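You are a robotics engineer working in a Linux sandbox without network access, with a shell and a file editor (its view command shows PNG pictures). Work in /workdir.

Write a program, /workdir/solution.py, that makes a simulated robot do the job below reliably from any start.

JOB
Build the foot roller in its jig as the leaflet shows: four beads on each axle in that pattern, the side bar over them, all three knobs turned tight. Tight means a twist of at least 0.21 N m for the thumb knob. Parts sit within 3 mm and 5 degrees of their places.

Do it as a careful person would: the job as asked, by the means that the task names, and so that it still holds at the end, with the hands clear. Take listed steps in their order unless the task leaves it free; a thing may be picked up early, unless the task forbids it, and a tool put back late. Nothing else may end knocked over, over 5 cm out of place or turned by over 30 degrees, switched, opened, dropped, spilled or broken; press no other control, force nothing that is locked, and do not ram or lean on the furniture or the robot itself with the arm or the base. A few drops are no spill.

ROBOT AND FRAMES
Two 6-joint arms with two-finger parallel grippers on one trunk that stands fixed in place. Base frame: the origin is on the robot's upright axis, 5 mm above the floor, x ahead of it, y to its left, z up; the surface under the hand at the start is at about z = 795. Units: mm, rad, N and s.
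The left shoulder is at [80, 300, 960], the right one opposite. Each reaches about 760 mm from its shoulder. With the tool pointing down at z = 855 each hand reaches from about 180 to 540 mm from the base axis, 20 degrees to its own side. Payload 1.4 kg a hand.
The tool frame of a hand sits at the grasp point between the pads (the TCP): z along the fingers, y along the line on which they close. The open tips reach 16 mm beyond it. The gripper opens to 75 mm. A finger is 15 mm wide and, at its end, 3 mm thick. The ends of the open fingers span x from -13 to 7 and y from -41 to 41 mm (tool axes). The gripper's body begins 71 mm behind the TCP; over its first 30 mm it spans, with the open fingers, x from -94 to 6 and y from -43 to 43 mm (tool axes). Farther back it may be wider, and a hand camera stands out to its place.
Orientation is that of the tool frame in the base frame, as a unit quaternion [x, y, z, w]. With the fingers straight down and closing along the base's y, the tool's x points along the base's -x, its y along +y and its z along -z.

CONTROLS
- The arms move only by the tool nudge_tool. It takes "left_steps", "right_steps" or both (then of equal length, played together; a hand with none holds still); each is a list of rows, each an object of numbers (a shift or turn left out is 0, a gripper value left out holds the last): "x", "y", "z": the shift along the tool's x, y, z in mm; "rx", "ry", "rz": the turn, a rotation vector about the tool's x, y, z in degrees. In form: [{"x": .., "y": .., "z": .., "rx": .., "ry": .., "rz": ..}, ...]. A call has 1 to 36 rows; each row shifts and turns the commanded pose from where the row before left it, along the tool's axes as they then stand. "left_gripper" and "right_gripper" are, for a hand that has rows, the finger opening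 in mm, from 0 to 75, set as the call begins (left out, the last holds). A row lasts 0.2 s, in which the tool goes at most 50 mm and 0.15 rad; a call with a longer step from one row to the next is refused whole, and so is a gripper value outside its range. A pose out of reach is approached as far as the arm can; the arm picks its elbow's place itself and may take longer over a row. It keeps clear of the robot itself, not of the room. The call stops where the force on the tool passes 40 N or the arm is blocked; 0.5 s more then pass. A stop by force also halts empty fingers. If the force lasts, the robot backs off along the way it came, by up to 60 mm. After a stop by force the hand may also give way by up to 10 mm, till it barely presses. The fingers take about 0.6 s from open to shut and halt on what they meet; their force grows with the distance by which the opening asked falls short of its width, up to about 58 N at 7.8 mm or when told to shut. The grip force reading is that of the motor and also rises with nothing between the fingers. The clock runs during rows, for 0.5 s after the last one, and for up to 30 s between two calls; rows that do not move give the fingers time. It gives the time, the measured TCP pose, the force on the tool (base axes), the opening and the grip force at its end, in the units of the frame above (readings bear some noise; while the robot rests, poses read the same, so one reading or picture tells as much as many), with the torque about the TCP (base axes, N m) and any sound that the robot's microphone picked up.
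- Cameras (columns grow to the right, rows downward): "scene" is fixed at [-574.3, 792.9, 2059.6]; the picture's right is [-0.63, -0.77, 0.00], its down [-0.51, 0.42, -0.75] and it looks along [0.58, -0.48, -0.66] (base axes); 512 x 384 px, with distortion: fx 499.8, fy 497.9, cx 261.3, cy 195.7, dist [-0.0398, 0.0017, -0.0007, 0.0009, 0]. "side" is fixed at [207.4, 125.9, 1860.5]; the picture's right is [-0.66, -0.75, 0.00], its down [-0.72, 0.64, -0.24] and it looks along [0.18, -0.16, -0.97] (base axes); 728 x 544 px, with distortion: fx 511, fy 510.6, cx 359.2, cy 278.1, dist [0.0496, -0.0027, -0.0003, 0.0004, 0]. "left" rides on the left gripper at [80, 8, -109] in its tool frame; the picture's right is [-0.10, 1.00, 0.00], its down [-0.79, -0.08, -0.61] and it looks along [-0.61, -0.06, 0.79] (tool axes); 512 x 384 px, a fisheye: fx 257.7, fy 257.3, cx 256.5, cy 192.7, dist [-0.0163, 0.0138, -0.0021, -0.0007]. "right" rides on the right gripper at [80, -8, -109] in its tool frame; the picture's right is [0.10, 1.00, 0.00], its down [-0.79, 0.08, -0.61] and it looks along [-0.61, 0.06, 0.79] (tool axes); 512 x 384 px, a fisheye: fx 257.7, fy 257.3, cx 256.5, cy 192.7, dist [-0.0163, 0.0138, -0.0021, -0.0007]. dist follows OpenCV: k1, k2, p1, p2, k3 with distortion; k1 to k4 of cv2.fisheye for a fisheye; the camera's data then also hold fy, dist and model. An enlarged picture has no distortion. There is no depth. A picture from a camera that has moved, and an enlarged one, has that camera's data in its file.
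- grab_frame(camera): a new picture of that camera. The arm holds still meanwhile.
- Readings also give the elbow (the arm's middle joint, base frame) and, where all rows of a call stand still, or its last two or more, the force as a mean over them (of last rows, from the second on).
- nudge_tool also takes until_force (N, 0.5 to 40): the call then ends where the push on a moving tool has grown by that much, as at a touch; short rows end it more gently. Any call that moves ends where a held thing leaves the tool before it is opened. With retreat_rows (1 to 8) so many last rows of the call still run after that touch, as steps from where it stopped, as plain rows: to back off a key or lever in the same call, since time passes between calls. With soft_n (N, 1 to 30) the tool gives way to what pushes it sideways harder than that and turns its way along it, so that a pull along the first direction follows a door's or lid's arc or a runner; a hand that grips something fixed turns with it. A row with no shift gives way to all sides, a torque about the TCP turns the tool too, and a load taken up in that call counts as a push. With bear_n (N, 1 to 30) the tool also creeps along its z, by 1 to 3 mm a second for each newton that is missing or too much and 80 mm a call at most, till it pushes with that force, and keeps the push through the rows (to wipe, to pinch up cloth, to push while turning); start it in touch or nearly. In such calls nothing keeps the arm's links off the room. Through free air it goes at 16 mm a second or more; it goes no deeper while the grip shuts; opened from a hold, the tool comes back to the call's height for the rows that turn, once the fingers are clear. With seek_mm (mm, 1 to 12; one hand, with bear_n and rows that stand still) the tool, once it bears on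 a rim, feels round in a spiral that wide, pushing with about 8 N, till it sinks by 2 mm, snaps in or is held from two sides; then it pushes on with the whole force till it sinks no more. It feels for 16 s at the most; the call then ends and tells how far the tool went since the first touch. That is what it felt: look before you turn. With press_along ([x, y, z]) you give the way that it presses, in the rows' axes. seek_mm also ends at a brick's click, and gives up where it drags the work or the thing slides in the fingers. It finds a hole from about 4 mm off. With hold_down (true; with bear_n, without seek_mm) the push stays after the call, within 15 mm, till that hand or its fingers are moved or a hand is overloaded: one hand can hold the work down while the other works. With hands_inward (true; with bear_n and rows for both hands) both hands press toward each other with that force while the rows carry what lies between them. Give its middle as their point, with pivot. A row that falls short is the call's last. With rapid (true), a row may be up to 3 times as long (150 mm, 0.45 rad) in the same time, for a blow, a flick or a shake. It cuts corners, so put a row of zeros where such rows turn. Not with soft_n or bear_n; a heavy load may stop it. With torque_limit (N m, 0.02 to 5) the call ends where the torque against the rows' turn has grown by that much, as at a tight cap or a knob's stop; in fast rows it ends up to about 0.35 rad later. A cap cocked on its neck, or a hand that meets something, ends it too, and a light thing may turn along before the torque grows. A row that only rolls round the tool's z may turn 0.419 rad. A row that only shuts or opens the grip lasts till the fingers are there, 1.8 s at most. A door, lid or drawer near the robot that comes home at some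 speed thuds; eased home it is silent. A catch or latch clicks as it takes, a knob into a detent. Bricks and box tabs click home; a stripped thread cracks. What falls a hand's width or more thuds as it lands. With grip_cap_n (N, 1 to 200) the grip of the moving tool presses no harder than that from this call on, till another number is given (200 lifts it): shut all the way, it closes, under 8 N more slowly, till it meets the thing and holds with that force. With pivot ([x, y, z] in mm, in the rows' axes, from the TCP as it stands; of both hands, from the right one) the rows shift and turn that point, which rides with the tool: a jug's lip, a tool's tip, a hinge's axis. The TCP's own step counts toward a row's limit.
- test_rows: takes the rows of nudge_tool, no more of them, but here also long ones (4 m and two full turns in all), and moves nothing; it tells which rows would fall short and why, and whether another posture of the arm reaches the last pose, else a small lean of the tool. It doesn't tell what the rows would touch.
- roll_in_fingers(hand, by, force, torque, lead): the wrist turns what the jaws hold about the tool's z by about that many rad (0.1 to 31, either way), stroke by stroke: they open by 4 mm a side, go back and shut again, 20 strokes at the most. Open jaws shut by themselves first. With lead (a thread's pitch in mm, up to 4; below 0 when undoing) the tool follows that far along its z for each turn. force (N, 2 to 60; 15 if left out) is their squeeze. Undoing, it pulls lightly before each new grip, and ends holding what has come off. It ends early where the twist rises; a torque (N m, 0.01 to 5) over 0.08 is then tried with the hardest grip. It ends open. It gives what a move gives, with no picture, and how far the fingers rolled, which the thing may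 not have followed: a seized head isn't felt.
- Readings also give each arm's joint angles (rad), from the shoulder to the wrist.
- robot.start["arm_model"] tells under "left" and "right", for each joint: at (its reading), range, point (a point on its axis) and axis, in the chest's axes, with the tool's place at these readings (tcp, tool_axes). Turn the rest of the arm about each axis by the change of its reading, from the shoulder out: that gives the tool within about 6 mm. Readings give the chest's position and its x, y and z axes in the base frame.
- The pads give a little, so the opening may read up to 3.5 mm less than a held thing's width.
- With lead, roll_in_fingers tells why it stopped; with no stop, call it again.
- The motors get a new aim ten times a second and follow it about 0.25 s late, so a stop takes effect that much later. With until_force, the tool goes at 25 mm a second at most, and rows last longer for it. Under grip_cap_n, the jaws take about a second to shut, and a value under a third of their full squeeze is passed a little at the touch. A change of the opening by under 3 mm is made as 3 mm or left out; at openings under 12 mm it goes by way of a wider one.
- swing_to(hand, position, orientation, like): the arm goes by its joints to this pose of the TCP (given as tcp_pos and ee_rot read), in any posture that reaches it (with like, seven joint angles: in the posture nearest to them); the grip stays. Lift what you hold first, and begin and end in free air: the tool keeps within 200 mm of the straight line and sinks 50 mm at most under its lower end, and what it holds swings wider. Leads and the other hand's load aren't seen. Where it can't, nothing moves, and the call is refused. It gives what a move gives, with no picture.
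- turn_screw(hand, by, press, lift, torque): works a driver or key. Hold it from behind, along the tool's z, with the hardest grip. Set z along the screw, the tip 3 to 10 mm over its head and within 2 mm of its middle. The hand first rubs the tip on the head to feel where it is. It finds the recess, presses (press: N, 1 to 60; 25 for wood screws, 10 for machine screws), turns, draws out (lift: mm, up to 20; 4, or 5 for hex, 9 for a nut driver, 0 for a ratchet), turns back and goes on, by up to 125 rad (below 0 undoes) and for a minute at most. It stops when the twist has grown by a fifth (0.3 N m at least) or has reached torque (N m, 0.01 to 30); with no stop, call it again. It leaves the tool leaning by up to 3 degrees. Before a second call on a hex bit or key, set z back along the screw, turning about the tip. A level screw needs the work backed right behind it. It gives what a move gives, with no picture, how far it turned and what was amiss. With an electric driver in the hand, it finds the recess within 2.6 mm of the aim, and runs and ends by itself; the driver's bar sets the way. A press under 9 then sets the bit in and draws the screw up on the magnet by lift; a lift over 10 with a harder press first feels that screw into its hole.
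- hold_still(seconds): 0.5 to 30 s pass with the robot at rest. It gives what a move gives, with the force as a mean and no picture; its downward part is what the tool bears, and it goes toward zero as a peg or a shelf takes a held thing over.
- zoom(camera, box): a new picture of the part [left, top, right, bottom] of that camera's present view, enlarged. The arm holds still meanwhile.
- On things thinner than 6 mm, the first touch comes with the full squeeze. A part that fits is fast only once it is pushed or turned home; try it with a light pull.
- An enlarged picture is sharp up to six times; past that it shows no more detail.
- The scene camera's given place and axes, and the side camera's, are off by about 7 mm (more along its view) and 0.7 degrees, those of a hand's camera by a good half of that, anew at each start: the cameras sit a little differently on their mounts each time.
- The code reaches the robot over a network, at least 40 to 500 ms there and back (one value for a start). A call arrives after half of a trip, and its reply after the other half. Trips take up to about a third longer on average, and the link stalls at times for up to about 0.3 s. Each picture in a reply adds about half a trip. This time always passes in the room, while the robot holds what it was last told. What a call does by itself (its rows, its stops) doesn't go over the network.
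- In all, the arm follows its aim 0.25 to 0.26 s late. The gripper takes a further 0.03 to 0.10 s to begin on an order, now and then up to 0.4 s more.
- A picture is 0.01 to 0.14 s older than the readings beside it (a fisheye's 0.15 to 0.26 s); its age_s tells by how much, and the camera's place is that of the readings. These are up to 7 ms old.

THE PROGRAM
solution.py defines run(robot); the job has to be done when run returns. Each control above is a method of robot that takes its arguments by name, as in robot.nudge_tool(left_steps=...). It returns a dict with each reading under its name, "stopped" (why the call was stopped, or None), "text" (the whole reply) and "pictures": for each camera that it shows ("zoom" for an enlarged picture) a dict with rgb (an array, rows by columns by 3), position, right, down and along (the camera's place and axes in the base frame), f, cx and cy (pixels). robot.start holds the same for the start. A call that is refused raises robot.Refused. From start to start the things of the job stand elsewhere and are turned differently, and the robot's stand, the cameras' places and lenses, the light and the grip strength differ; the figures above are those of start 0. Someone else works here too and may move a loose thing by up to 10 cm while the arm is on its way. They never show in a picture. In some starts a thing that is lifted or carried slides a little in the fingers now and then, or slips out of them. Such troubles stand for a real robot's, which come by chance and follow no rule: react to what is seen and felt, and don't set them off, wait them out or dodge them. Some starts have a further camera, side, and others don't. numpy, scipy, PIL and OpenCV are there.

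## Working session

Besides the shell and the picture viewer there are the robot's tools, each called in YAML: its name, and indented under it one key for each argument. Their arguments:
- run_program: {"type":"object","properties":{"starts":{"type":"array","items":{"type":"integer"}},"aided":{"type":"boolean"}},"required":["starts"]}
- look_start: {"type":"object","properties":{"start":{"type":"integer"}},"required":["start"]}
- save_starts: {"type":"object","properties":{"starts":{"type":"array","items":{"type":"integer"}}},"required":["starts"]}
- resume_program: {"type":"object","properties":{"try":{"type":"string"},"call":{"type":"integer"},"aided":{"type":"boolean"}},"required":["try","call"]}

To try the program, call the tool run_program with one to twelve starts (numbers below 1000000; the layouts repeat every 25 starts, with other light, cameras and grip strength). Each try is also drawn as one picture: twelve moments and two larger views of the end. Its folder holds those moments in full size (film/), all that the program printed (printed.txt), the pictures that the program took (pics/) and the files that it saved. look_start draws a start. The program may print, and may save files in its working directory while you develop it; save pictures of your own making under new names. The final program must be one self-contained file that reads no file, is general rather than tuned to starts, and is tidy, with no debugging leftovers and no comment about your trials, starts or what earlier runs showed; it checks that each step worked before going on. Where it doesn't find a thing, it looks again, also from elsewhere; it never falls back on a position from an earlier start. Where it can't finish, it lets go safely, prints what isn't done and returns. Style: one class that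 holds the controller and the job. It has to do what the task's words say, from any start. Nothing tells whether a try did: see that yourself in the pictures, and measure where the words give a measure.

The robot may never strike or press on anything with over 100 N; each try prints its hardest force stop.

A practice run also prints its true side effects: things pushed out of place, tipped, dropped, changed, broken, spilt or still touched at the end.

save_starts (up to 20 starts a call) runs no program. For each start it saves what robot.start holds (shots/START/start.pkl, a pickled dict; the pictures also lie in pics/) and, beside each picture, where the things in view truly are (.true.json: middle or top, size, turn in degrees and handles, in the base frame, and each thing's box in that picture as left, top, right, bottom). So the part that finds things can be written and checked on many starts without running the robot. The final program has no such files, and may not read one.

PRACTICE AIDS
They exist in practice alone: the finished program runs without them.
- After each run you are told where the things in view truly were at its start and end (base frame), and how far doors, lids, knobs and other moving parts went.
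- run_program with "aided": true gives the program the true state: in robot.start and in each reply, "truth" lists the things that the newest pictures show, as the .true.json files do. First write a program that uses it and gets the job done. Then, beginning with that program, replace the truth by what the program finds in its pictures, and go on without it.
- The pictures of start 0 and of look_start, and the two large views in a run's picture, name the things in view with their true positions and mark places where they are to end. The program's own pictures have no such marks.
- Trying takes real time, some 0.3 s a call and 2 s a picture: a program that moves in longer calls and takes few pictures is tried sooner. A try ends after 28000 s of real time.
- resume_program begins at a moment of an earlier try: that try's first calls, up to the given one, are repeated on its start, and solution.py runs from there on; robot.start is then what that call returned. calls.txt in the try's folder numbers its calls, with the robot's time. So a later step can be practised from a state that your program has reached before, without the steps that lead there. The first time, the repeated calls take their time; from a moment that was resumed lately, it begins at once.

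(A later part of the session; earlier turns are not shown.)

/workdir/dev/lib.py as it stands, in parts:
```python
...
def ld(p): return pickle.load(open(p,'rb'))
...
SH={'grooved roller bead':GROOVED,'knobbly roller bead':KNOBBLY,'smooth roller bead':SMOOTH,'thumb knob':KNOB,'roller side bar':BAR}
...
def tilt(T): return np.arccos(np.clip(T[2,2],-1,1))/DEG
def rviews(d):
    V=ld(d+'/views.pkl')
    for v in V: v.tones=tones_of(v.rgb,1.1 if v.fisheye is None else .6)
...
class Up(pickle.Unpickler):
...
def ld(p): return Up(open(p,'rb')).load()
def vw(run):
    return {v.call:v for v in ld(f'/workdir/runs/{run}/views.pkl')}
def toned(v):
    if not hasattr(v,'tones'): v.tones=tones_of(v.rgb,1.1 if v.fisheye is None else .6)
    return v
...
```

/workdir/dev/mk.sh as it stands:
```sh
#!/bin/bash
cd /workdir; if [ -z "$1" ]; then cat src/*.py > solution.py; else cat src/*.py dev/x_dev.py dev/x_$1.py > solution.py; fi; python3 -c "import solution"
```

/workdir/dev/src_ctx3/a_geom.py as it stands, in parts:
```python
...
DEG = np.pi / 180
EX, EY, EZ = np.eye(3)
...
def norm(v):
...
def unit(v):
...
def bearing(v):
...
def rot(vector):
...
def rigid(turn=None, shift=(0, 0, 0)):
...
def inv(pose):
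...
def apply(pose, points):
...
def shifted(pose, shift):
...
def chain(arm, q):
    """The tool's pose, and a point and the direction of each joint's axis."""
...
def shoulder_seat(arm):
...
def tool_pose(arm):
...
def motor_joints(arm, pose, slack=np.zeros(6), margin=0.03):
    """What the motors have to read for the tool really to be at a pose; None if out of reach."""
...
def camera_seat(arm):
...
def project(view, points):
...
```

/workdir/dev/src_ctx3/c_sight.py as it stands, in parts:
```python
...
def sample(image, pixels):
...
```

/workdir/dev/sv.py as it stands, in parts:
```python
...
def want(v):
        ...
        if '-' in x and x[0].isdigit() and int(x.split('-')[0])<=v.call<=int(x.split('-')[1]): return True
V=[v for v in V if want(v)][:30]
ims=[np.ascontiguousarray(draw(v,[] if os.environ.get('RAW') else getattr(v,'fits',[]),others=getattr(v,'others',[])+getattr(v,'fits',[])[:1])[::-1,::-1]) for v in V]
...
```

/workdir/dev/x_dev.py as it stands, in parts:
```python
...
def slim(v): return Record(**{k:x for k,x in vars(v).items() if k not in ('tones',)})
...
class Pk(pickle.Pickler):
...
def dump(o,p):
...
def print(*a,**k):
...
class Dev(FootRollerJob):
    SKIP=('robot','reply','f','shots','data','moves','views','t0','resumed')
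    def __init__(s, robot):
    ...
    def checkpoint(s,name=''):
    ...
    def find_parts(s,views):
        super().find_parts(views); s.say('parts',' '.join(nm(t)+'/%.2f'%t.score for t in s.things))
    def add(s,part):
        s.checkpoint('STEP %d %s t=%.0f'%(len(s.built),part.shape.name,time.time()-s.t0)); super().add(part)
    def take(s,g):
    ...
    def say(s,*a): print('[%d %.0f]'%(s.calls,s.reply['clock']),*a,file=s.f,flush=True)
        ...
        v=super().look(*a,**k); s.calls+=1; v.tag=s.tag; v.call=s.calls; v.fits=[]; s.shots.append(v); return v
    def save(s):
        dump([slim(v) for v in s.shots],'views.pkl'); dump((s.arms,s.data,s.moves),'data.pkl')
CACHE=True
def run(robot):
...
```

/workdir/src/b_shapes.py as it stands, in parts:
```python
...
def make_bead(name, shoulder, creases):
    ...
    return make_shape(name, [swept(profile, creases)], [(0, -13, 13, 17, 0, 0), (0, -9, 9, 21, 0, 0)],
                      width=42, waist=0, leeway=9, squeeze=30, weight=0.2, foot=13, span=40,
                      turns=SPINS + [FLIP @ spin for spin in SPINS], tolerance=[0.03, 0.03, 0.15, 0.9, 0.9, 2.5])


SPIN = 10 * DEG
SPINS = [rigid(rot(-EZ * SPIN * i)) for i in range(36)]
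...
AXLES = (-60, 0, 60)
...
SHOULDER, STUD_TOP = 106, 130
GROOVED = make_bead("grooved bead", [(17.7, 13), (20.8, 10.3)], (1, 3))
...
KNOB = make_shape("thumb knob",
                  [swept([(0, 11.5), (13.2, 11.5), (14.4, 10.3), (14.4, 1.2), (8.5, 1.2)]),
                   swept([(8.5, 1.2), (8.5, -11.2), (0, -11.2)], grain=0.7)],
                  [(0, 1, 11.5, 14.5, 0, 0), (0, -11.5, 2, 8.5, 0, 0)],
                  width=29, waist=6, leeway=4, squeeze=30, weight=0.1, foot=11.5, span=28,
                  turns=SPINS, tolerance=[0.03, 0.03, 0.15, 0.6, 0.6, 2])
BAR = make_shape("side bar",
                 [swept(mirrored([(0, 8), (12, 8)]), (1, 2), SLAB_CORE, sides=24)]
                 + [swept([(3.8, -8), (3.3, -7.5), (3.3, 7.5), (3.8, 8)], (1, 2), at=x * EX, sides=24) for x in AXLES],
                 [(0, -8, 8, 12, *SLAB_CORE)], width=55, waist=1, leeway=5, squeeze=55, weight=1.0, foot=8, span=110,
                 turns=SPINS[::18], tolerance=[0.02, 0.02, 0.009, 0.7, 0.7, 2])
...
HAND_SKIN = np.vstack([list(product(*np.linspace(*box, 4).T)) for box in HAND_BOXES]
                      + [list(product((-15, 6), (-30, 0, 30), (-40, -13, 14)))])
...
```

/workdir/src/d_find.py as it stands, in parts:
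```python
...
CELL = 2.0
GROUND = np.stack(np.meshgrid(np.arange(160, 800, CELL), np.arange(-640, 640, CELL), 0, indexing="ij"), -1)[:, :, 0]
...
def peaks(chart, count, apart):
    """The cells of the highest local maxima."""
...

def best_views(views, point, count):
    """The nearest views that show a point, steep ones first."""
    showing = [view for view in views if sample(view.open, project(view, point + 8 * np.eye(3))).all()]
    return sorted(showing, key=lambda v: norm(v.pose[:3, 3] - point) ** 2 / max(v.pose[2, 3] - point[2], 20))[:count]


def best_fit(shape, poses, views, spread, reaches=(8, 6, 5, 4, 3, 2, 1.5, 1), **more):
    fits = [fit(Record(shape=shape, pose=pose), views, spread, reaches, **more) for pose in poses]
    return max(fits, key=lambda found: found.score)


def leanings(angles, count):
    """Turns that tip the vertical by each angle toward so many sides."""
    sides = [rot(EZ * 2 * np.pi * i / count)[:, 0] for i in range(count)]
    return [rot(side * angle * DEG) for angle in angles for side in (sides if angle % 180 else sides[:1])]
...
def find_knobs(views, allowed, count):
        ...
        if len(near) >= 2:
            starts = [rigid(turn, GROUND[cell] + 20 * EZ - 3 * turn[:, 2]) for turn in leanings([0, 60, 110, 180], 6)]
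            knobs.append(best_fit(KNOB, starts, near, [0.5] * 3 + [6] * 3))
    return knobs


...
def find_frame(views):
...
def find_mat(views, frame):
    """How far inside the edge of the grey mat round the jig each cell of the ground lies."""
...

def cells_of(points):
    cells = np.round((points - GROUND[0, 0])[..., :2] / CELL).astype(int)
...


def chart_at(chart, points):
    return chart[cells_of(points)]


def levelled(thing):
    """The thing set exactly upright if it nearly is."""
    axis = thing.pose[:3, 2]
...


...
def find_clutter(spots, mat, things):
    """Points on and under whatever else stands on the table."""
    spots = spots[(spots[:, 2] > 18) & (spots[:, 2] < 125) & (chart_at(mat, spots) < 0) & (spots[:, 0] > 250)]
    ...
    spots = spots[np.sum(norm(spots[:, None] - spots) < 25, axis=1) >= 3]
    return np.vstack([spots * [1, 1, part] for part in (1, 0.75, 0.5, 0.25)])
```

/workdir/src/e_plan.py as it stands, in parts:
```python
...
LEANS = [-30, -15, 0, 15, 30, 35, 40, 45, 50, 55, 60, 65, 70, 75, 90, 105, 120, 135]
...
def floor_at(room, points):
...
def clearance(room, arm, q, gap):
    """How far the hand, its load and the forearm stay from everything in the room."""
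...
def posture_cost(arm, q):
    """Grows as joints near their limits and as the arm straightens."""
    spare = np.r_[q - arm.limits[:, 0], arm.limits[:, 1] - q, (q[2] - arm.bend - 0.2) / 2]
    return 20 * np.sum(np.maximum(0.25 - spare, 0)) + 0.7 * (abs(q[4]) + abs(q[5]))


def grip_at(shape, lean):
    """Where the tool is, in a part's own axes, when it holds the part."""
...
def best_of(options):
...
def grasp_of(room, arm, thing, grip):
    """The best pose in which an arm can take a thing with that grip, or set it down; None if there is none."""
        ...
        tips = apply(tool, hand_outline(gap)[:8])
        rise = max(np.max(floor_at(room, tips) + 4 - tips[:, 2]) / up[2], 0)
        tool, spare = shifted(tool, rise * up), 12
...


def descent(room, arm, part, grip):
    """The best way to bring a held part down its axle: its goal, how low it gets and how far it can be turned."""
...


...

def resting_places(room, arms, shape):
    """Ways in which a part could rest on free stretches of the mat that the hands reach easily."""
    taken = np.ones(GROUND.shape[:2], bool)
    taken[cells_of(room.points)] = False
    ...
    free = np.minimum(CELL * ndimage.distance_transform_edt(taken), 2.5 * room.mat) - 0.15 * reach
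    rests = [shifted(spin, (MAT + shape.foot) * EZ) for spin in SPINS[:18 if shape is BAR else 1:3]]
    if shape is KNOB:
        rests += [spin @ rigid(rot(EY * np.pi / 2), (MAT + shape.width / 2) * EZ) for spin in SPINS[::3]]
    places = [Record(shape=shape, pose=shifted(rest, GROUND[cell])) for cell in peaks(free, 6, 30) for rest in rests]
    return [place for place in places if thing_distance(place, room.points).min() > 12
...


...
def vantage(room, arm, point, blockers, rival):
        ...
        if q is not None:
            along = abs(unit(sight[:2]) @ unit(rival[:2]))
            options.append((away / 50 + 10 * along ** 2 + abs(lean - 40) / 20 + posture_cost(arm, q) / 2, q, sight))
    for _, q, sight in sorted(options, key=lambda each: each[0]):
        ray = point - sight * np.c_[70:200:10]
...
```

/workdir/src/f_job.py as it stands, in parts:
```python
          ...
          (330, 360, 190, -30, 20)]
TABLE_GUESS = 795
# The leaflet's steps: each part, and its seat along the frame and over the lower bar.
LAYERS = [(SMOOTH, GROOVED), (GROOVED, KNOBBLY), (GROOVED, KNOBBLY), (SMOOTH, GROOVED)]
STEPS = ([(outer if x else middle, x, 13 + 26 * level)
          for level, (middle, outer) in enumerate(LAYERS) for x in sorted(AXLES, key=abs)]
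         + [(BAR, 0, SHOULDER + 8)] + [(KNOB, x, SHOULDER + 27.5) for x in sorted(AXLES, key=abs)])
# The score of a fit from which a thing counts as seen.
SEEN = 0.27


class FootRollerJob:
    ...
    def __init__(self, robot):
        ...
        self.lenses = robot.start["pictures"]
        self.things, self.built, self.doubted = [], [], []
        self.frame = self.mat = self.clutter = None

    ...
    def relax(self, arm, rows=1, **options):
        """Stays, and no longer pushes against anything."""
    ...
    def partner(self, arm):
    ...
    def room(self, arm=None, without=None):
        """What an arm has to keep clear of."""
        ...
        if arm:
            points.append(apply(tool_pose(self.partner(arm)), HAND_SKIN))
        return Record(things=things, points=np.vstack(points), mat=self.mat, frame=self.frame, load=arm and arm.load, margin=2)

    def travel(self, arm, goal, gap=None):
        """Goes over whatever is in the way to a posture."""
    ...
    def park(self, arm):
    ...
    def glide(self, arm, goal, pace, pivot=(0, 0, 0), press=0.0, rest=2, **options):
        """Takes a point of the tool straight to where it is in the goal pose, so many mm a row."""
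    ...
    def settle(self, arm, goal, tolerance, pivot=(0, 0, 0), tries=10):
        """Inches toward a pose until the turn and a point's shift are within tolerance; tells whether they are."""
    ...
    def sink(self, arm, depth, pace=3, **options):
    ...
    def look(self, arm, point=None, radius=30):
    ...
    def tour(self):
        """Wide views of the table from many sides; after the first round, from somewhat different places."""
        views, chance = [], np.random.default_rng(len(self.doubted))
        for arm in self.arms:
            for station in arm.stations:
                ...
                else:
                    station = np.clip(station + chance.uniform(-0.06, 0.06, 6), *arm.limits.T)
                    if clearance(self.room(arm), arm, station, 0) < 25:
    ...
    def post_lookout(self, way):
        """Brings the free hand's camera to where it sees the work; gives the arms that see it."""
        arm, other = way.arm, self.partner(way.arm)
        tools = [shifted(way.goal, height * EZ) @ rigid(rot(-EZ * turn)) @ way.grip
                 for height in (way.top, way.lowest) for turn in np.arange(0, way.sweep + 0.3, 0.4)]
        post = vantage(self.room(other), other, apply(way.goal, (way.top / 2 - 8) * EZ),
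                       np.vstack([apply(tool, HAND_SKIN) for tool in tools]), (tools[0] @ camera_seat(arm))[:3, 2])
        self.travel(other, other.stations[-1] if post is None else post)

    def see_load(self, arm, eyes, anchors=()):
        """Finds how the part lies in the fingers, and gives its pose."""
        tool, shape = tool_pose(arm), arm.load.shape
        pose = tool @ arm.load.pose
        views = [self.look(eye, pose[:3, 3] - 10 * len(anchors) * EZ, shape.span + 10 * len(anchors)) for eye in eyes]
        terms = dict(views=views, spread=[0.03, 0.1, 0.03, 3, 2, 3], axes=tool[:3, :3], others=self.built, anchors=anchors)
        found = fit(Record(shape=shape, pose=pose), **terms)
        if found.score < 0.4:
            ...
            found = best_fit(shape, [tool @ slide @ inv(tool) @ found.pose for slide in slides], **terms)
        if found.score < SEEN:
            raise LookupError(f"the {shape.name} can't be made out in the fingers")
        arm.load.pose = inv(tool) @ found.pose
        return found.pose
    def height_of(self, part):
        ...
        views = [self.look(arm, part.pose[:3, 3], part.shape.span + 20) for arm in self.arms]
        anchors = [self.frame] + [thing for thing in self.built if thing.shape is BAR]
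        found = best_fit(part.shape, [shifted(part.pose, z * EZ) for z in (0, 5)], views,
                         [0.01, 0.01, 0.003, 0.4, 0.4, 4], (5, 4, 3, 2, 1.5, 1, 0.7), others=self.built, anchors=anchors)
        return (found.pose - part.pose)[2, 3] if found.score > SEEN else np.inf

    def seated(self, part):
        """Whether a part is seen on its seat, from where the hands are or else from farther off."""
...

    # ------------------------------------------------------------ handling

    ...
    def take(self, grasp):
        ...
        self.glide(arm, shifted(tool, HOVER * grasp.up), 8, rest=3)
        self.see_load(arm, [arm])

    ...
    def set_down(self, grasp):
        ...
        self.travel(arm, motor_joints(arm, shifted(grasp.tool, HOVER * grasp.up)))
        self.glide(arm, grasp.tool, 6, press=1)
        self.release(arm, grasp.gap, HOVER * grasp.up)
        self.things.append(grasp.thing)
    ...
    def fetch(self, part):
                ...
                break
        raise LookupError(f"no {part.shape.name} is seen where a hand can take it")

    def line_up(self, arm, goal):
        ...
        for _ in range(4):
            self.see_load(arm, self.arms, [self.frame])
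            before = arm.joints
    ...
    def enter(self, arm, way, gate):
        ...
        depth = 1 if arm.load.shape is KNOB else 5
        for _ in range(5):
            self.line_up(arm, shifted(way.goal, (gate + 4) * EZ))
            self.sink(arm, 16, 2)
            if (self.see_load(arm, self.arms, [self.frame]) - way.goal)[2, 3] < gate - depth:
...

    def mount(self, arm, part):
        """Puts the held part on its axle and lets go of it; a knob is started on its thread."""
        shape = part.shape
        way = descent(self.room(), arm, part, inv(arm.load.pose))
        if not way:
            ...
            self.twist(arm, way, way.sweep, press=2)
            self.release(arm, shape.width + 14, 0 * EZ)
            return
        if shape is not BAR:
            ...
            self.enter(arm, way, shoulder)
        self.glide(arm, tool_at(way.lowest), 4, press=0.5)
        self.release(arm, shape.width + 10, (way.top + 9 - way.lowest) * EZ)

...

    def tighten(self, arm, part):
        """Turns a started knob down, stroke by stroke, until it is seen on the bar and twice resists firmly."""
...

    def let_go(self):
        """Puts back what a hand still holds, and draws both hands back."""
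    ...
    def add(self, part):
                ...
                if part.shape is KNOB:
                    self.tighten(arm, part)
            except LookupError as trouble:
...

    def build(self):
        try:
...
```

View /workdir/v/a.png

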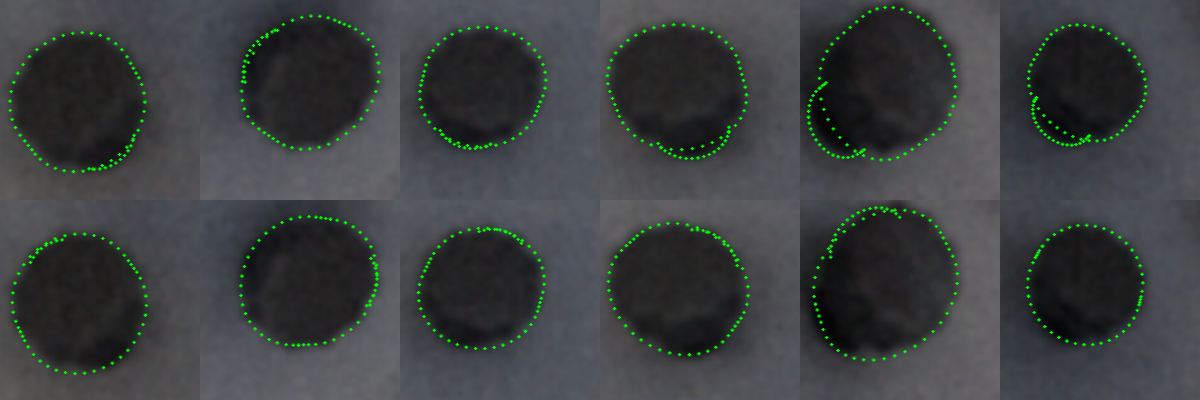

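```bash
cd /workdir && ls runs/022_start0/pics | grep -E "^(7[0-9][0-9])_" | head -0; cat dev/t7.py; python3 - <<'EOF'
p='src/d_find.py'; s=open(p).read()
a=s.index('def best_views'); b=s.index('def best_fit')
s=s[:a]+'''def best_views(views, point, count):
    """Near and steep views that show a point from different sides."""
    showing = [view for view in views if sample(view.open, project(view, point + 8 * np.eye(3))).all()]
    sights = np.reshape([view.pose[:3, 3] - point for view in showing], (-1, 3))
    costs, chosen = norm(sights) ** 2 / np.maximum(sights[:, 2], 20), []
    for _ in showing[:count]:
        best = costs.argmin()
        chosen.append(showing[best])
        costs *= 1 + np.exp(-(norm(unit(sights) - unit(sights[best])) / 0.4) ** 2)
        costs[best] = np.inf
    return chosen


'''+s[b:]
s=s.replace('''            starts = [rigid(turn, GROUND[cell] + 20 * EZ - 3 * turn[:, 2]) for turn in leanings([0, 60, 110, 180], 6)]
            knobs.append(best_fit(KNOB, starts, near, [0.5] * 3 + [6] * 3))
''','''            starts = [rigid(turn, GROUND[cell] + 20 * EZ - 3 * turn[:, 2]) for turn in leanings([0, 60, 110, 180], 6)]
            upright, other = (best_fit(KNOB, poses, near, [0.5] * 3 + [6] * 3) for poses in (starts[:1], starts[1:]))
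            knobs.append(upright if upright.score > 0.95 * other.score else other)
''')
s=s.replace('''    return np.vstack([spots * [1, 1, part] for part in (1, 0.75, 0.5, 0.25)])
''','''    battens = [apply(thing.pose, BAR.skin * [0.8, 1, 0] - 10 * EZ) for thing in things if thing.shape is BAR]
    return np.vstack([spots * [1, 1, part] for part in (1, 0.75, 0.5, 0.25)] + battens)
''').replace('"""Points on and under whatever else stands on the table."""','"""Points on and under whatever else stands on the table, and where the bar\'s battens may lie."""')
open(p,'w').write(s)

p='src/b_shapes.py'; s=open(p).read()
s=s.replace('width=29, waist=6, leeway=4,','width=29, waist=6, leeway=7.5,')
open(p,'w').write(s)

p='src/e_plan.py'; s=open(p).read()
s=s.replace('''    """Grows as joints near their limits and as the arm straightens."""''','''    """Grows as joints near their limits, as the arm straightens and as it reaches across."""''')
s=s.replace('''0.7 * (abs(q[4]) + abs(q[5]))
''','''0.7 * (abs(q[4]) + abs(q[5])) + 4 * max(abs(q[0]) - 0.8, 0)
''')
a=s.index('def descent'); b=s.index('def resting_places')
s=s[:a]+'''def heading_of(tool):
    return unit(np.cross(tool[:3, 1], EZ))


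def goals_of(part, grip):
    """The poses in which a part may come down its axle, and what speaks against each.

    The bar may come with its far end raised, which takes less reach; it levels out on the studs.
    """
    for goal, pitch in product(part.pose @ np.array(part.shape.turns[:len(SPINS)]),
                               range(0, 14, 2) if part.shape is BAR else [0]):
        hinge = rigid(shift=goal[:3, 3] + AXLES[0] * heading_of(goal @ grip) - part.shape.foot * EZ)
        yield hinge @ rigid(rot(-pitch * DEG * (goal @ grip)[:3, 1])) @ inv(hinge) @ goal, 1.5 * pitch


def descents(room, arm, part, grip):
    """For each goal of a held part, the way down its axle and how low it gets; None where there is no way."""
    shape, ways = part.shape, []
    top = room.frame.pose[2, 3] + STUD_TOP + shape.foot - part.pose[2, 3]
    needed = max(top - 44, 0)
    lookout = unit((part.pose[:3, 3] - arm.base * [1, -1, 1]) * [1, 1, 0])
    for goal, drawback in goals_of(part, grip):
        lowest, strain = np.inf, 0
        for height in np.linspace(top + 9, 0, int(top / 9) + 2):
            q = motor_joints(arm, shifted(goal, height * EZ) @ grip)
            spare = -1 if q is None else clearance(room, arm, q, shape.width + 10)
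            if spare < 3:
                break
            lowest, strain = height, max(strain, posture_cost(arm, q) + (height >= needed) * max(8 - spare, 0))
        drawback += 6 * (heading_of(goal @ grip) @ lookout) ** 2 + 15 * max(grip[2, 2] + 0.72, 0) + lowest / 12
        ways.append(Record(arm=arm, grip=grip, goal=goal, top=top, lowest=lowest, sweep=0, strain=strain,
                           merit=-strain - drawback) if lowest <= needed else None)
    return ways


def sweeps(ways, steps):
    """Those of a knob's ways from which the hand can turn on clockwise by so many steps."""
    for first in range(len(ways)):
        stretch = (ways + ways)[first:first + steps + 1]
        if all(stretch):
            way, strain = stretch[0], max(each.strain for each in stretch)
            yield Record(**vars(way) | dict(sweep=steps * SPIN, strain=strain, merit=way.merit + way.strain - strain))


def descent(room, arm, part, grip):
    ways = descents(room, arm, part, grip)
    return best_of(sweeps(ways, 7) if part.shape is KNOB else filter(None, ways))


def holds(room, arms, part):
    """For each arm and grip that can bring a part to its seat, the best way down."""
    return list(filter(None, (descent(room, arm, part, grip_at(part.shape, lean))
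                              for arm in arms for lean in LEANS if 0 <= lean <= 65)))


def stroke(room, arms, part):
    """The way to turn a knob that gets far at a time without strain."""
    strokes = [way for arm in arms for lean in (30, 40, 50, 55)
               for ways in [descents(room, arm, part, grip_at(KNOB, lean))]
               for steps in range(4, 15) for way in sweeps(ways, steps)]
    return max(strokes, key=lambda way: way.sweep / SPIN - 1.5 * way.strain)


'''+s[b:]
s=s.replace('''            along = abs(unit(sight[:2]) @ unit(rival[:2]))
            options.append((away / 50 + 10 * along ** 2 + abs(lean - 40) / 20 + posture_cost(arm, q) / 2, q, sight))
''','''            level = unit(sight * [1, 1, 0])
            poor = 10 * (level @ rival) ** 2 + 6 * (level @ room.frame.pose[:3, 0]) ** 8 + abs(lean - 40) / 20
            options.append((away / 60 + poor + posture_cost(arm, q) / 2, q, sight))
''')
open(p,'w').write(s)

p='src/f_job.py'; s=open(p).read()
s=s.replace('''            points.append(apply(tool_pose(self.partner(arm)), HAND_SKIN))
''','''            other = self.partner(arm)
            forearm = apply(shoulder_seat(other), np.linspace(*chain(other, other.joints)[1][2:4], 8))
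            points += [apply(tool_pose(other), HAND_SKIN)] + [forearm + 35 * way for way in (EX, -EX, EY, -EY, -EZ)]
''')
s=s.replace("(tools[0] @ camera_seat(arm))[:3, 2])","heading_of(tools[0]))").replace("        arm, other = way.arm, self.partner(way.arm)\n","        other = self.partner(way.arm)\n").replace('"""Brings the free hand\'s camera to where it sees the work; gives the arms that see it."""','"""Brings the free hand\'s camera to where it sees the work from the side."""')
s=s.replace('''    def see_load(self, arm, eyes, anchors=()):
        """Finds how the part lies in the fingers, and gives its pose."""
        tool, shape = tool_pose(arm), arm.load.shape
        pose = tool @ arm.load.pose
        views = [self.look(eye, pose[:3, 3] - 10 * len(anchors) * EZ, shape.span + 10 * len(anchors)) for eye in eyes]
        terms = dict(views=views, spread=[0.03, 0.1, 0.03, 3, 2, 3], axes=tool[:3, :3], others=self.built, anchors=anchors)
''','''    def anchors(self):
        return [self.frame] + [thing for thing in self.built if thing.shape is BAR or thing.shape is KNOB]

    def see_load(self, arm, at_frame=True):
        """Finds how the part lies in the fingers and gives its pose; at the frame, by both cameras against it."""
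        tool, shape = tool_pose(arm), arm.load.shape
        pose = tool @ arm.load.pose
        views = [self.look(eye, pose[:3, 3] - 10 * EZ, shape.span + 10) for eye in (self.arms if at_frame else [arm])]
        terms = dict(views=views, spread=[0.03, 0.1, 0.03, 3, 2, 3], axes=tool[:3, :3], others=self.built,
                     anchors=self.anchors() if at_frame else ())
''')
s=s.replace('''        anchors = [self.frame] + [thing for thing in self.built if thing.shape is BAR]
        found = best_fit(part.shape, [shifted(part.pose, z * EZ) for z in (0, 5)], views,
                         [0.01, 0.01, 0.003, 0.4, 0.4, 4], (5, 4, 3, 2, 1.5, 1, 0.7), others=self.built, anchors=anchors)
        return (found.pose - part.pose)[2, 3] if found.score > SEEN else np.inf
''','''        found = best_fit(part.shape, [shifted(part.pose, z * EZ) for z in (0, 5)], views, [0.01, 0.01, 0.003, 0.4, 0.4, 4],
                         (5, 4, 3, 2, 1.5, 1, 0.7), others=self.built, anchors=self.anchors())
        return (found.pose - part.pose)[2, 3] if found.score > 0.21 else np.inf
''')
s=s.replace('''# The score of a fit from which a thing counts as seen.
SEEN = 0.27
''','').replace('''        if found.score < SEEN:
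            raise LookupError(f"the {shape.name} can't''','''        if found.score < 0.25:
            raise LookupError(f"the {shape.name} can't''').replace('''        if found.score < SEEN:
            self.doubted.append(thing.pose[:3, 3])
''','''        if found.score < 0.35:
            self.doubted.append(thing.pose[:3, 3])
            self.close_views = [view]
''')
s=s.replace("self.things, self.built, self.doubted = [], [], []","self.things, self.built, self.doubted, self.close_views = [], [], [], []\n        self.chance = np.random.default_rng(0)")
s=s.replace("        views, chance = [], np.random.default_rng(len(self.doubted))\n","        views, self.close_views = self.close_views, []\n").replace("station + chance.uniform","station + self.chance.uniform")
s=s.replace("self.see_load(arm, [arm])","self.see_load(arm, at_frame=False)").replace("self.see_load(arm, self.arms, [self.frame])","self.see_load(arm)")
s=s.replace('''        self.glide(arm, grasp.tool, 6, press=1)
''','''        self.glide(arm, shifted(grasp.tool, 4 * EZ), 6)
        self.settle(arm, shifted(grasp.tool, 4 * EZ), [0.035] * 3 + [3, 3, 2])
        self.sink(arm, 7)
''')
s=s.replace('''        for _ in range(5):
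            self.line_up(arm, shifted(way.goal, (gate + 4) * EZ))
''','''        for ahead in (0, 0, 1.5, -1.5, 0, 3, -3):
            self.line_up(arm, shifted(way.goal, (gate + 4) * EZ + ahead * heading_of(tool_pose(arm))))
''')
s=s.replace('''        self.glide(arm, tool_at(way.lowest), 4, press=0.5)
        self.release''','''        for press in (0.5, 2, 4):
            left = (shifted(part.pose, way.lowest * EZ) - tool_pose(arm) @ arm.load.pose)[:3, 3]
            if left[2] < -3:
                self.glide(arm, shifted(tool_pose(arm), left), 4, press=press)
        self.release''')
s=s.replace('''            self.release(arm, shape.width + 14, 0 * EZ)
''','''            self.release(arm, shape.width + 14, 12 * EZ)
''')
a=s.index('    def tighten'); b=s.index('    def let_go')
s=s[:a]+'''    def tighten(self, part):
        """Turns a started knob down, stroke by stroke, until it twice resists firmly."""
        height = self.height_of(part)
        way = stroke(self.room(), self.arms, part)
        if height > way.top:
            raise LookupError("the thumb knob isn't seen on its thread")
        arm, wide, free, firm = way.arm, KNOB.width + 14, [], 0
        self.things.append(Record(shape=KNOB, pose=shifted(part.pose, height * EZ)))
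        self.park(self.partner(arm))
        self.travel(arm, motor_joints(arm, shifted(way.goal, (way.top + 9) * EZ) @ way.grip), wide)
        self.things.pop()
        for count in range(1, 70):
            start = shifted(way.goal, max(height, 0) * EZ) @ way.grip
            self.glide(arm, start, 17, 5 * EZ)
            self.settle(arm, start, [0.04, 0.04, 0.15, 1.5, 1.5, 2], 5 * EZ)
            self.relax(arm, 4, gap=0, grip_cap_n=KNOB.squeeze)
            if abs(arm.gap - KNOB.width) > 5:
                self.release(arm, wide, 12 * EZ)
                raise LookupError("the thumb knob has left its thread")
            pieces, limit = 1 if height > 0.9 else int(way.sweep / 0.35), np.median(free or [0.1]) + 0.4
            for _ in range(pieces):
                torque = self.twist(arm, way, way.sweep / pieces)
                firm = firm + 1 if torque > limit else firm
                if torque > limit:
                    break
                free.append(torque)
                height -= way.sweep / pieces / (2 * np.pi)
            else:
                firm = 0
            self.relax(arm, 3, gap=wide)
            if firm == 2:
                self.glide(arm, shifted(tool_pose(arm), (way.top + 9) * EZ), 8)
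                return
            if count % 5 == 0:
                seen = self.height_of(part)
                height = seen if seen < way.top else height
        raise RuntimeError("the thumb knob doesn't get tight")

'''+s[b:]
s=s.replace("self.tighten(arm, part)","self.tighten(part)")
open(p,'w').write(s)
EOF
```

```text
from lib import *
import time
ims=[]
for d in sys.argv[1:]:
    d='/workdir/runs/'+d; arms,(sp,th),_=ld(d+'/data.pkl'); V=[v for v in rviews(d) if v.tag=='survey']
    t0=time.time()
    F=find_frame(V); mat=find_mat(V,F); al=(mat>-170)&(thing_distance(F,GROUND+20*EZ)>10)
    B=find_beads(V,al,40); K=find_knobs(V,al,14); R=find_bars(V); t3=time.time()
    print('==',d[-8:],round(t3-t0),'frame',F.pose[:3,3],round(F.score,2),rotvec(F.pose[:3,:3])/DEG,'bars',np.array([r.score for r in R]),'mat half',mat.max().round(1))
    bar=[t for t in th if 'bar' in t['name']][0]; off=max(R,key=lambda r:r.score).pose[:3,3]-bar['centre']
    D=distinct(B+K+R); used=[]; line=[]
    for t in th:
        t['c']=t['centre']+off
        e=min(D,key=lambda d:norm(d.pose[:3,3]-t['c']))
        if norm(e.pose[:3,3]-t['c'])>12: print('  MISSING',t['name'],t['c'],t['tilt']); continue
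        used.append(id(e)); e.t=t
        if e.shape is not SH[t['name']] or abs(tilt(e.pose)-t['tilt'])>5: print('  WRONG',t['name'],e.shape.name,t['c'],t['tilt'],tilt(e.pose),e.score)
        line.append('%s%.2f'%(e.shape.name[0],e.score))
    print('  ',' '.join(sorted(line)),'| false',' '.join('%s%.2f'%(e.shape.name[0],e.score) for e in [e for e in D if id(e) not in used][:5]))
    im=untone(plan(V,9)); im[abs(mat)<1]=(0,255,0)
    for p in find_clutter(sp,mat,[e for e in D if e.score>.4]): cv2.circle(im,cellxy(p),1,(255,0,0),-1)
    for e in D:
        if e.score>.3: cv2.circle(im,cellxy(e.pose[:3,3]),12,(0,255,0) if id(e) in used else (0,0,255)); cv2.putText(im,'%s%.0f'%(e.shape.name[0],e.score*100),cellxy(e.pose[:3,3]+[0,25,0]),0,.35,(0,0,0))
    ims.append(im)
    pickle.dump((F.pose,[(e.shape.name,e.pose,e.score,getattr(e,'t',None),tones_within(e,best_views(V,e.pose[:3,3],6) or V[:1])) for e in D],mat),open(d+'/found.pkl','wb'))
cv2.imwrite(f'/workdir/v/a_{sys.argv[1]}.png',mont(ims,1,1.4))
```

```bash
cd /workdir && ls runs/022_start0/pics | grep png | sort -n | sed -n '5,9p;$p'; python3 - <<'EOF'
p='src/f_job.py'; s=open(p).read()
a=s.index('    def seated'); b=s.index('    # ------------------------------------------------------------ handling')
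s=s[:a]+'''    def on_axle(self, part):
        """Whether a part is seen on its seat, or a knob on its thread: from here, or else from farther off."""
        limit = 7.2 if part.shape is KNOB else 3
        if abs(self.height_of(part)) < limit:
            return True
        self.park_both()
        return abs(self.height_of(part)) < limit

'''+s[b:]
a=s.index('    def add'); b=s.index('    def build')
s=s[:a]+'''    def attempt(self, action, part):
        try:
            action(part)
            return True
        except LookupError as trouble:
            print(f"Looking again, as {trouble}.")
            self.let_go()
            return False

    def add(self, part):
        """Does one step of the leaflet."""
        for _ in range(6):
            self.attempt(self.mount, part)
            if self.on_axle(part) and (part.shape is not KNOB or self.attempt(self.tighten, part)):
                self.built.append(part)
                return
            self.find_parts(self.tour())
        raise RuntimeError(f"the {part.shape.name} could not be put in its place")

'''+s[b:]
s=s.replace('''    def mount(self, arm, part):
        """Puts the held part on its axle and lets go of it; a knob is started on its thread."""
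        shape = part.shape
''','''    def mount(self, part):
        """Fetches a part, puts it on its axle and lets go of it; a knob is started on its thread."""
        arm, shape = self.fetch(part), part.shape
''')
s=s.replace('''        height = self.height_of(part)
        way = stroke(self.room(), self.arms, part)
        if height > way.top:
            raise LookupError("the thumb knob isn't seen on its thread")
        arm, wide, free, firm = way.arm, KNOB.width + 14, [], 0
''','''        way = stroke(self.room(), self.arms, part)
        arm, wide, height, free, firm = way.arm, KNOB.width + 14, THREAD, [], 0
''')
s=s.replace('''                self.glide(arm, shifted(tool_pose(arm), (way.top + 9) * EZ), 8)
                return
''','''                self.glide(arm, shifted(tool_pose(arm), (way.top + 9) * EZ), 8)
                if 1.5 < self.height_of(part) < way.top:
                    raise RuntimeError("the thumb knob jams before it is down")
                return
''')
s=s.replace('''        raise LookupError(f"no {part.shape.name} is seen where''','''        raise LookupError(f"no {part.shape.name} is seen where''')
s=s.replace('''TABLE_GUESS = 795
''','''TABLE_GUESS = 795
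# How far a started knob still has to go down its thread, at 1 mm a turn.
THREAD = 5.6
''')
open(p,'w').write(s)

p='dev/x_dev.py'; s=open(p).read()
s=s.replace('''    def save(s):
        dump([slim(v) for v in s.shots],'views.pkl'); dump((s.arms,s.data,s.moves),'data.pkl')
''','''    def flush(s):
        os.makedirs('vw',exist_ok=True)
        for v in s.shots:
            w=slim(v); w.rgb=cv2.imencode('.jpg',v.rgb,[cv2.IMWRITE_JPEG_QUALITY,97,cv2.IMWRITE_JPEG_SAMPLING_FACTOR,cv2.IMWRITE_JPEG_SAMPLING_FACTOR_444])[1] if v.fisheye is None else cv2.imencode('.png',v.rgb)[1]; w.open=cv2.imencode('.png',v.open)[1]; s.kept.append(w)
        s.shots=[]
        with open('views.pkl','ab') as f: Pk(f).dump(s.kept)
        s.kept=[]
    def save(s):
        s.flush(); dump((s.arms,s.data,s.moves),'data.pkl')
''').replace("        os.makedirs('vw',exist_ok=True)\n","        s.kept=[]\n")
s=s.replace("super().find_parts(views); s.say(","super().find_parts(views); s.flush(); s.say(")
s=s.replace("        s.checkpoint('STEP","        s.flush(); s.checkpoint('STEP").replace("'views','t0'","'views','kept','t0'")
open(p,'w').write(s)
p='dev/lib.py'; s=open(p).read()
s=s.replace('''    return {v.call:v for v in ld(f'/workdir/runs/{run}/views.pkl')}
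def toned(v):
''','''    out={}
    with open(f'/workdir/runs/{run}/views.pkl','rb') as f:
        while f.peek(1): out.update({v.call:v for v in Up(f).load()})
    return out
def toned(v):
    if v.rgb.ndim<3: v.rgb,v.open=cv2.imdecode(v.rgb,1),cv2.imdecode(v.open,0)
''')
open(p,'w').write(s)
p='dev/sv.py'; s=open(p).read()
s=s.replace("V=ld(d+'/views.pkl')","V=list(vw(sys.argv[1]).values())").replace("V=[v for v in V if want(v)][:30]","V=[toned(v) for v in [v for v in V if want(v)][:30]]")
open(p,'w').write(s)
open('dev/t7.py','w').write('''from lib import *
import time
class J(FootRollerJob):
    def __init__(s): s.built=[]; s.doubted=[]
for d in sys.argv[1:]:
    d='/workdir/runs/'+d; arms,(sp,th),_=ld(d+'/data.pkl'); V=[v for v in rviews(d) if v.tag=='survey']
    t0=time.time(); j=J(); j.frame=F=levelled(find_frame(V)); j.mat=find_mat(V,F); j.find_parts(V); D=j.things
    print('==',d[-8:],round(time.time()-t0),'frame',F.pose[:3,3],round(F.score,2),len(D))
    bar=[t for t in th if 'bar' in t['name']][0]; off=[e for e in D if e.shape is BAR][0].pose[:3,3]-bar['centre']; line=[]
    for t in th:
        t['c']=t['centre']+off
        e=min(D,key=lambda d:norm(d.pose[:3,3]-t['c']))
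        if norm(e.pose[:3,3]-t['c'])>12: print('  MISSING',t['name'],t['c'],t['tilt']); continue
        if e.shape is not SH[t['name']] or abs(tilt(e.pose)-t['tilt'])>5: print('  WRONG',t['name'],e.shape.name,t['c'],t['tilt'],tilt(e.pose),e.score)
        line.append('%s%.2f'%(e.shape.name[0],e.score))
    print('  ',' '.join(sorted(line)))
''')
EOF
export OMP_NUM_THREADS=1; cd dev; (python3 t7.py 010_start0 011_start1 011_start5 > /tmp/a.txt &  python3 t7.py 011_start8 011_start12 011_start23 > /tmp/b.txt; wait); cat /tmp/a.txt /tmp/b.txt
```

```text
004_left.png
007_left.png
009_left.png
012_left.png
014_left.png
1710_right.png
== 0_start0 25 frame [447.21 -36.4   24.48] 0.57 16
   g0.46 g0.46 g0.48 g0.53 g0.60 g0.60 k0.66 k0.69 k0.69 k0.74 s0.63 s0.71 s0.73 t0.62 t0.62 t0.66
== 1_start1 25 frame [477.46 -28.23  23.2 ] 0.57 16
   g0.50 g0.52 g0.58 g0.59 g0.60 g0.60 k0.61 k0.62 k0.67 k0.70 s0.65 s0.70 s0.71 t0.56 t0.57 t0.63
== 1_start5 25 frame [550.38 -45.17  23.34] 0.59 16
   g0.55 g0.56 g0.58 g0.58 g0.66 g0.68 k0.62 k0.70 k0.71 k0.79 s0.79 s0.80 s0.84 t0.60 t0.62 t0.70
== 1_start8 25 frame [431.62 -10.54  23.65] 0.56 16
   g0.53 g0.59 g0.59 g0.62 g0.62 g0.68 k0.65 k0.72 k0.73 k0.74 s0.69 s0.74 s0.85 t0.44 t0.65 t0.67
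== _start12 25 frame [553.96   6.04  23.5 ] 0.56 16
   g0.43 g0.45 g0.49 g0.49 g0.54 g0.56 k0.49 k0.61 k0.61 k0.70 s0.60 s0.60 s0.73 t0.53 t0.61 t0.62
== _start23 25 frame [572.42 -33.19  23.56] 0.58 16
   g0.54 g0.59 g0.62 g0.67 g0.69 g0.70 k0.57 k0.62 k0.65 k0.76 s0.76 s0.78 s0.81 t0.65 t0.68 t0.73
```

```bash
cd /workdir/dev; export OMP_NUM_THREADS=1; (python3 t18.py 3 5 12 20 > /tmp/a.txt &  python3 t18.py 15 18 22 23 > /tmp/b.txt; wait); cat /tmp/a.txt /tmp/b.txt
```

```text
3 60s sR30/5 gR45/7 gL45/7 gR30/7 kR45/8 kL35/6 gR30/9 kR30/8 kR45/2 sL40/9 gR45/10 gL30/8 sL45/7 tR35/9 tR30/3 tL55/-4
5 41s sR45/4 gR45/7 gL45/7 gR45/5 kR45/9 kL45/10 gR40/6 kR40/10 kL45/10 sL50/7 gR50/5 gL45/10 sR55/-8 tR45/7 tR45/3 tR50/2
12 38s sL45/4 gR45/7 gL45/7 gL45/6 kR45/10 kL45/9 gR45/7 kR40/10 kL40/10 sL45/5 gL50/4 gL40/10 sR55/-0 tR50/7 tR40/8 tL45/3
20 53s sR30/5 gR30/8 gL45/7 gR45/7 kR45/9 kL45/8 gR30/8 kR30/10 kL45/4 sR30/10 gR40/9 gL40/10 sR35/7 tR30/9 tR30/6 tR40/3
15 73s sR15/5 gR50/7 gL45/7 gR15/7 kR45/11 kL45/11 gL35/9 kR35/10 kL30/10 sL35/10 gR15/8 gR35/7 sL45/8 tR30/9 tR15/5 tR40/3
18 64s sR15/5 gR45/7 gL45/7 gR15/7 kR45/11 kL35/10 gR15/7 kR30/10 kL40/11 sL40/11 gR40/9 !!LookupError('no grooved bead is seen where a hand can take it') sL45/8 tR30/10 tR30/9 tR30/4
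22 98s sL30/5 gR45/8 gL45/7 gL30/7 kR45/9 kL45/10 gL30/9 kR30/10 kL30/10 sR35/10 gR30/10 gL15/11 tL35/12 >t0 tR30/12 >t0 sR55/-3 tR40/8 tR35/7 tL35/6
23 43s sR45/4 gR45/7 gL45/7 gR45/6 kR45/9 kL45/10 gR45/7 kR45/11 kL40/10 sL50/6 gR45/9 gL45/10 tR15/12 >t0 !!LookupError('no side bar is seen where a hand can take it') tR50/7 tR45/7 tR55/5
```

```bash
cd /workdir && sed -i 's|needed = max(top - 44, 0)|needed = np.clip(top - 44, 0, 57)|; s|+ lowest / 12|+ (lowest / 24) ** 2|' src/e_plan.py && cd dev && cat > t23.py <<'EOF'
exec(open('t18.py').read().split('for k in map')[0])
j=J(18); 
for t in [t for t in j.things if t.shape is GROOVED]:
    j2=J(18); j2.things=[x for x in j2.things if x.shape in (KNOB,) or x.shape is BAR] if 0 else [x for x in j2.things if x.shape is KNOB or x.shape is BAR]
    print(t.pose[:3,3],[(a.name[0],l) for a in j.arms for l in LEANS if grasp_of(j2.room(),a,t,grip_at(GROOVED,l))])
j=J(23); j.things=[x for x in j.things if x.shape is BAR]; t=j.things[0]; room=j.room(without=t)
print(t.pose,[(a.name[0],l,round(g.merit)) for a in j.arms for l in LEANS for g in [grasp_of(room,a,t,grip_at(BAR,l))] if g])
p=Record(shape=BAR,pose=j.frame.pose@rigid(shift=(0,0,114)))
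print([(w.arm.name,round(np.arccos(-w.grip[2,2])/DEG),round(tilt(w.goal)),round(w.merit)) for w in holds(room,j.arms,p)])
print([(x.pose[:2,3],round(bearing(x.pose[:3,0])/DEG)) for x in resting_places(room,j.arms,BAR)])
c=np.argwhere(j.mat>0); print(GROUND[tuple(c.min(0))],GROUND[tuple(c.max(0))])
EOF
python3 t23.py
```

```text
[ 349.67 -293.53   22.  ] [('l', 50), ('l', 55), ('r', -30), ('r', -15), ('r', 0), ('r', 15), ('r', 30), ('r', 35), ('r', 40), ('r', 45), ('r', 50), ('r', 55), ('r', 135)]
[275.36  62.82  22.  ] [('l', -30), ('l', -15), ('l', 0), ('l', 15), ('l', 30), ('l', 35), ('l', 40), ('l', 45), ('l', 50), ('l', 55), ('r', -15), ('r', 0), ('r', 15), ('r', 30), ('r', 35), ('r', 40), ('r', 45), ('r', 50), ('r', 55)]
[ 279.36 -361.2    22.  ] [('l', 55), ('r', -30), ('r', -15), ('r', 0), ('r', 15), ('r', 30), ('r', 35), ('r', 40), ('r', 45), ('r', 50), ('r', 55), ('r', 135)]
[233.87 144.01  13.  ] []
[ 241.05 -221.02   20.  ] [('l', 30), ('l', 35), ('l', 40), ('l', 45), ('l', 50), ('l', 55), ('r', -30), ('r', -15), ('r', 0), ('r', 15), ('r', 30), ('r', 35), ('r', 40), ('r', 45), ('r', 50), ('r', 55)]
[284.29 234.78  13.  ] [('l', -30), ('l', -15), ('l', 0), ('l', 15), ('l', 30), ('l', 35), ('l', 40), ('l', 45), ('l', 50), ('l', 55), ('r', 30), ('r', 35), ('r', 40), ('r', 45), ('r', 50)]
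[[   1.      0.03    0.    439.27]
 [  -0.03    1.      0.   -129.47]
 [   0.      0.      1.     17.  ]
 [   0.      0.      0.      1.  ]] [('r', 0, 9)]
[('left', 55, 8, -20), ('left', 60, 2, -12), ('left', 65, 0, -12)]
[(array([426., 194.]), 0), (array([426., 194.]), -30), (array([426., 194.]), -120), (array([426., 194.]), -150), (array([ 458., -278.]), -30), (array([ 458., -278.]), -60), (array([ 458., -278.]), -120), (array([ 458., -278.]), -150)]
[ 358. -346.    0.] [666. 270.   0.]
```

```bash
cd /workdir && python3 - <<'EOF'
p='src/b_shapes.py'; s=open(p).read()
s=s.replace('waist=0, leeway=9,','waist=0, leeway=10.5,').replace('waist=1, leeway=5,','waist=1, leeway=6.5,')
open(p,'w').write(s)
p='src/e_plan.py'; s=open(p).read()
s=s.replace('floor_at(room, tips) + 4 -','floor_at(room, tips) + 3.5 -')
a=s.index('    taken = np.ones'); b=s.index('    rests = [shifted')
s=s[:a]+'''    spots = GROUND[::20, ::20][room.mat[::20, ::20] > 28]
    reach = np.min([abs(norm((spots - arm.base)[:, :2]) - 380) for arm in arms], axis=0)
    free = np.minimum(norm(spots[:, None, :2] - room.points[::5, :2]).min(axis=1), 80) - 0.15 * reach
    spots = spots[np.argsort(-free)[:60 if shape is BAR else 6]]
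'''+s[b:]
s=s.replace("shifted(rest, GROUND[cell])) for cell in peaks(free, 6, 30) for","shifted(rest, spot)) for spot in spots for")
open(p,'w').write(s)
p='src/d_find.py'; s=open(p).read()
a=s.index('def cells_of'); b=s.index('def levelled')
s=s[:a]+'''def chart_at(chart, points):
    cells = np.clip(np.round((points - GROUND[0, 0])[..., :2] / CELL), 0, np.array(chart.shape) - 1).astype(int)
    return chart[cells[..., 0], cells[..., 1]]


'''+s[b:]
open(p,'w').write(s)
EOF
cd /workdir/dev; export OMP_NUM_THREADS=1; (python3 t18.py 18 22 > /tmp/a.txt &  python3 t18.py 23 8 > /tmp/b.txt; wait); cat /tmp/a.txt /tmp/b.txt
```

```text
18 72s sR50/6 gR50/8 gL50/8 gR15/8 kR45/11 kL35/11 gR15/8 kR30/11 kL40/11 sR15/11 gR40/9 gL30/4 sL45/8 tR30/10 tR30/9 tR30/4
22 75s sL50/6 gR50/9 gL50/8 gL30/8 kR45/10 kL45/11 gL30/10 kR30/11 kL30/11 sR35/11 gR30/11 gL15/11 sL15/-1 >t0 sL30/5 tR40/8 tR35/7 tL35/5
23 35s sR50/5 gR45/8 gL50/8 gR45/7 kR45/10 kL45/10 gR45/7 kR45/11 kL40/10 sL50/7 gR45/9 gL45/10 sL55/-13 tR50/7 tR45/7 tR55/5
8 88s sL30/5 gR45/8 gL45/8 gL30/8 kR35/10 kL45/11 gR30/10 kR15/9 kR30/8 sR30/10 gL30/10 gR30/9 sL30/8 tR30/8 tR45/2 tL15/1 >t0 tR50/7
```

```bash
cd /workdir && cat > dev/x_k.py <<'EOF'
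def skip(s,part):
    h=s.height_of(part); part.pose=shifted(part.pose,(h if h<8 else 5.6)*EZ)
Dev.tighten=skip
def main(d):
    d.build(); d.say('END t=%.0f'%(time.time()-d.t0))
EOF
rm -f runs/022_start0/views.pkl; sed -i 's/^CACHE=True/CACHE=False/' dev/x_dev.py; dev/mk.sh k
```

```text
(no output)
```

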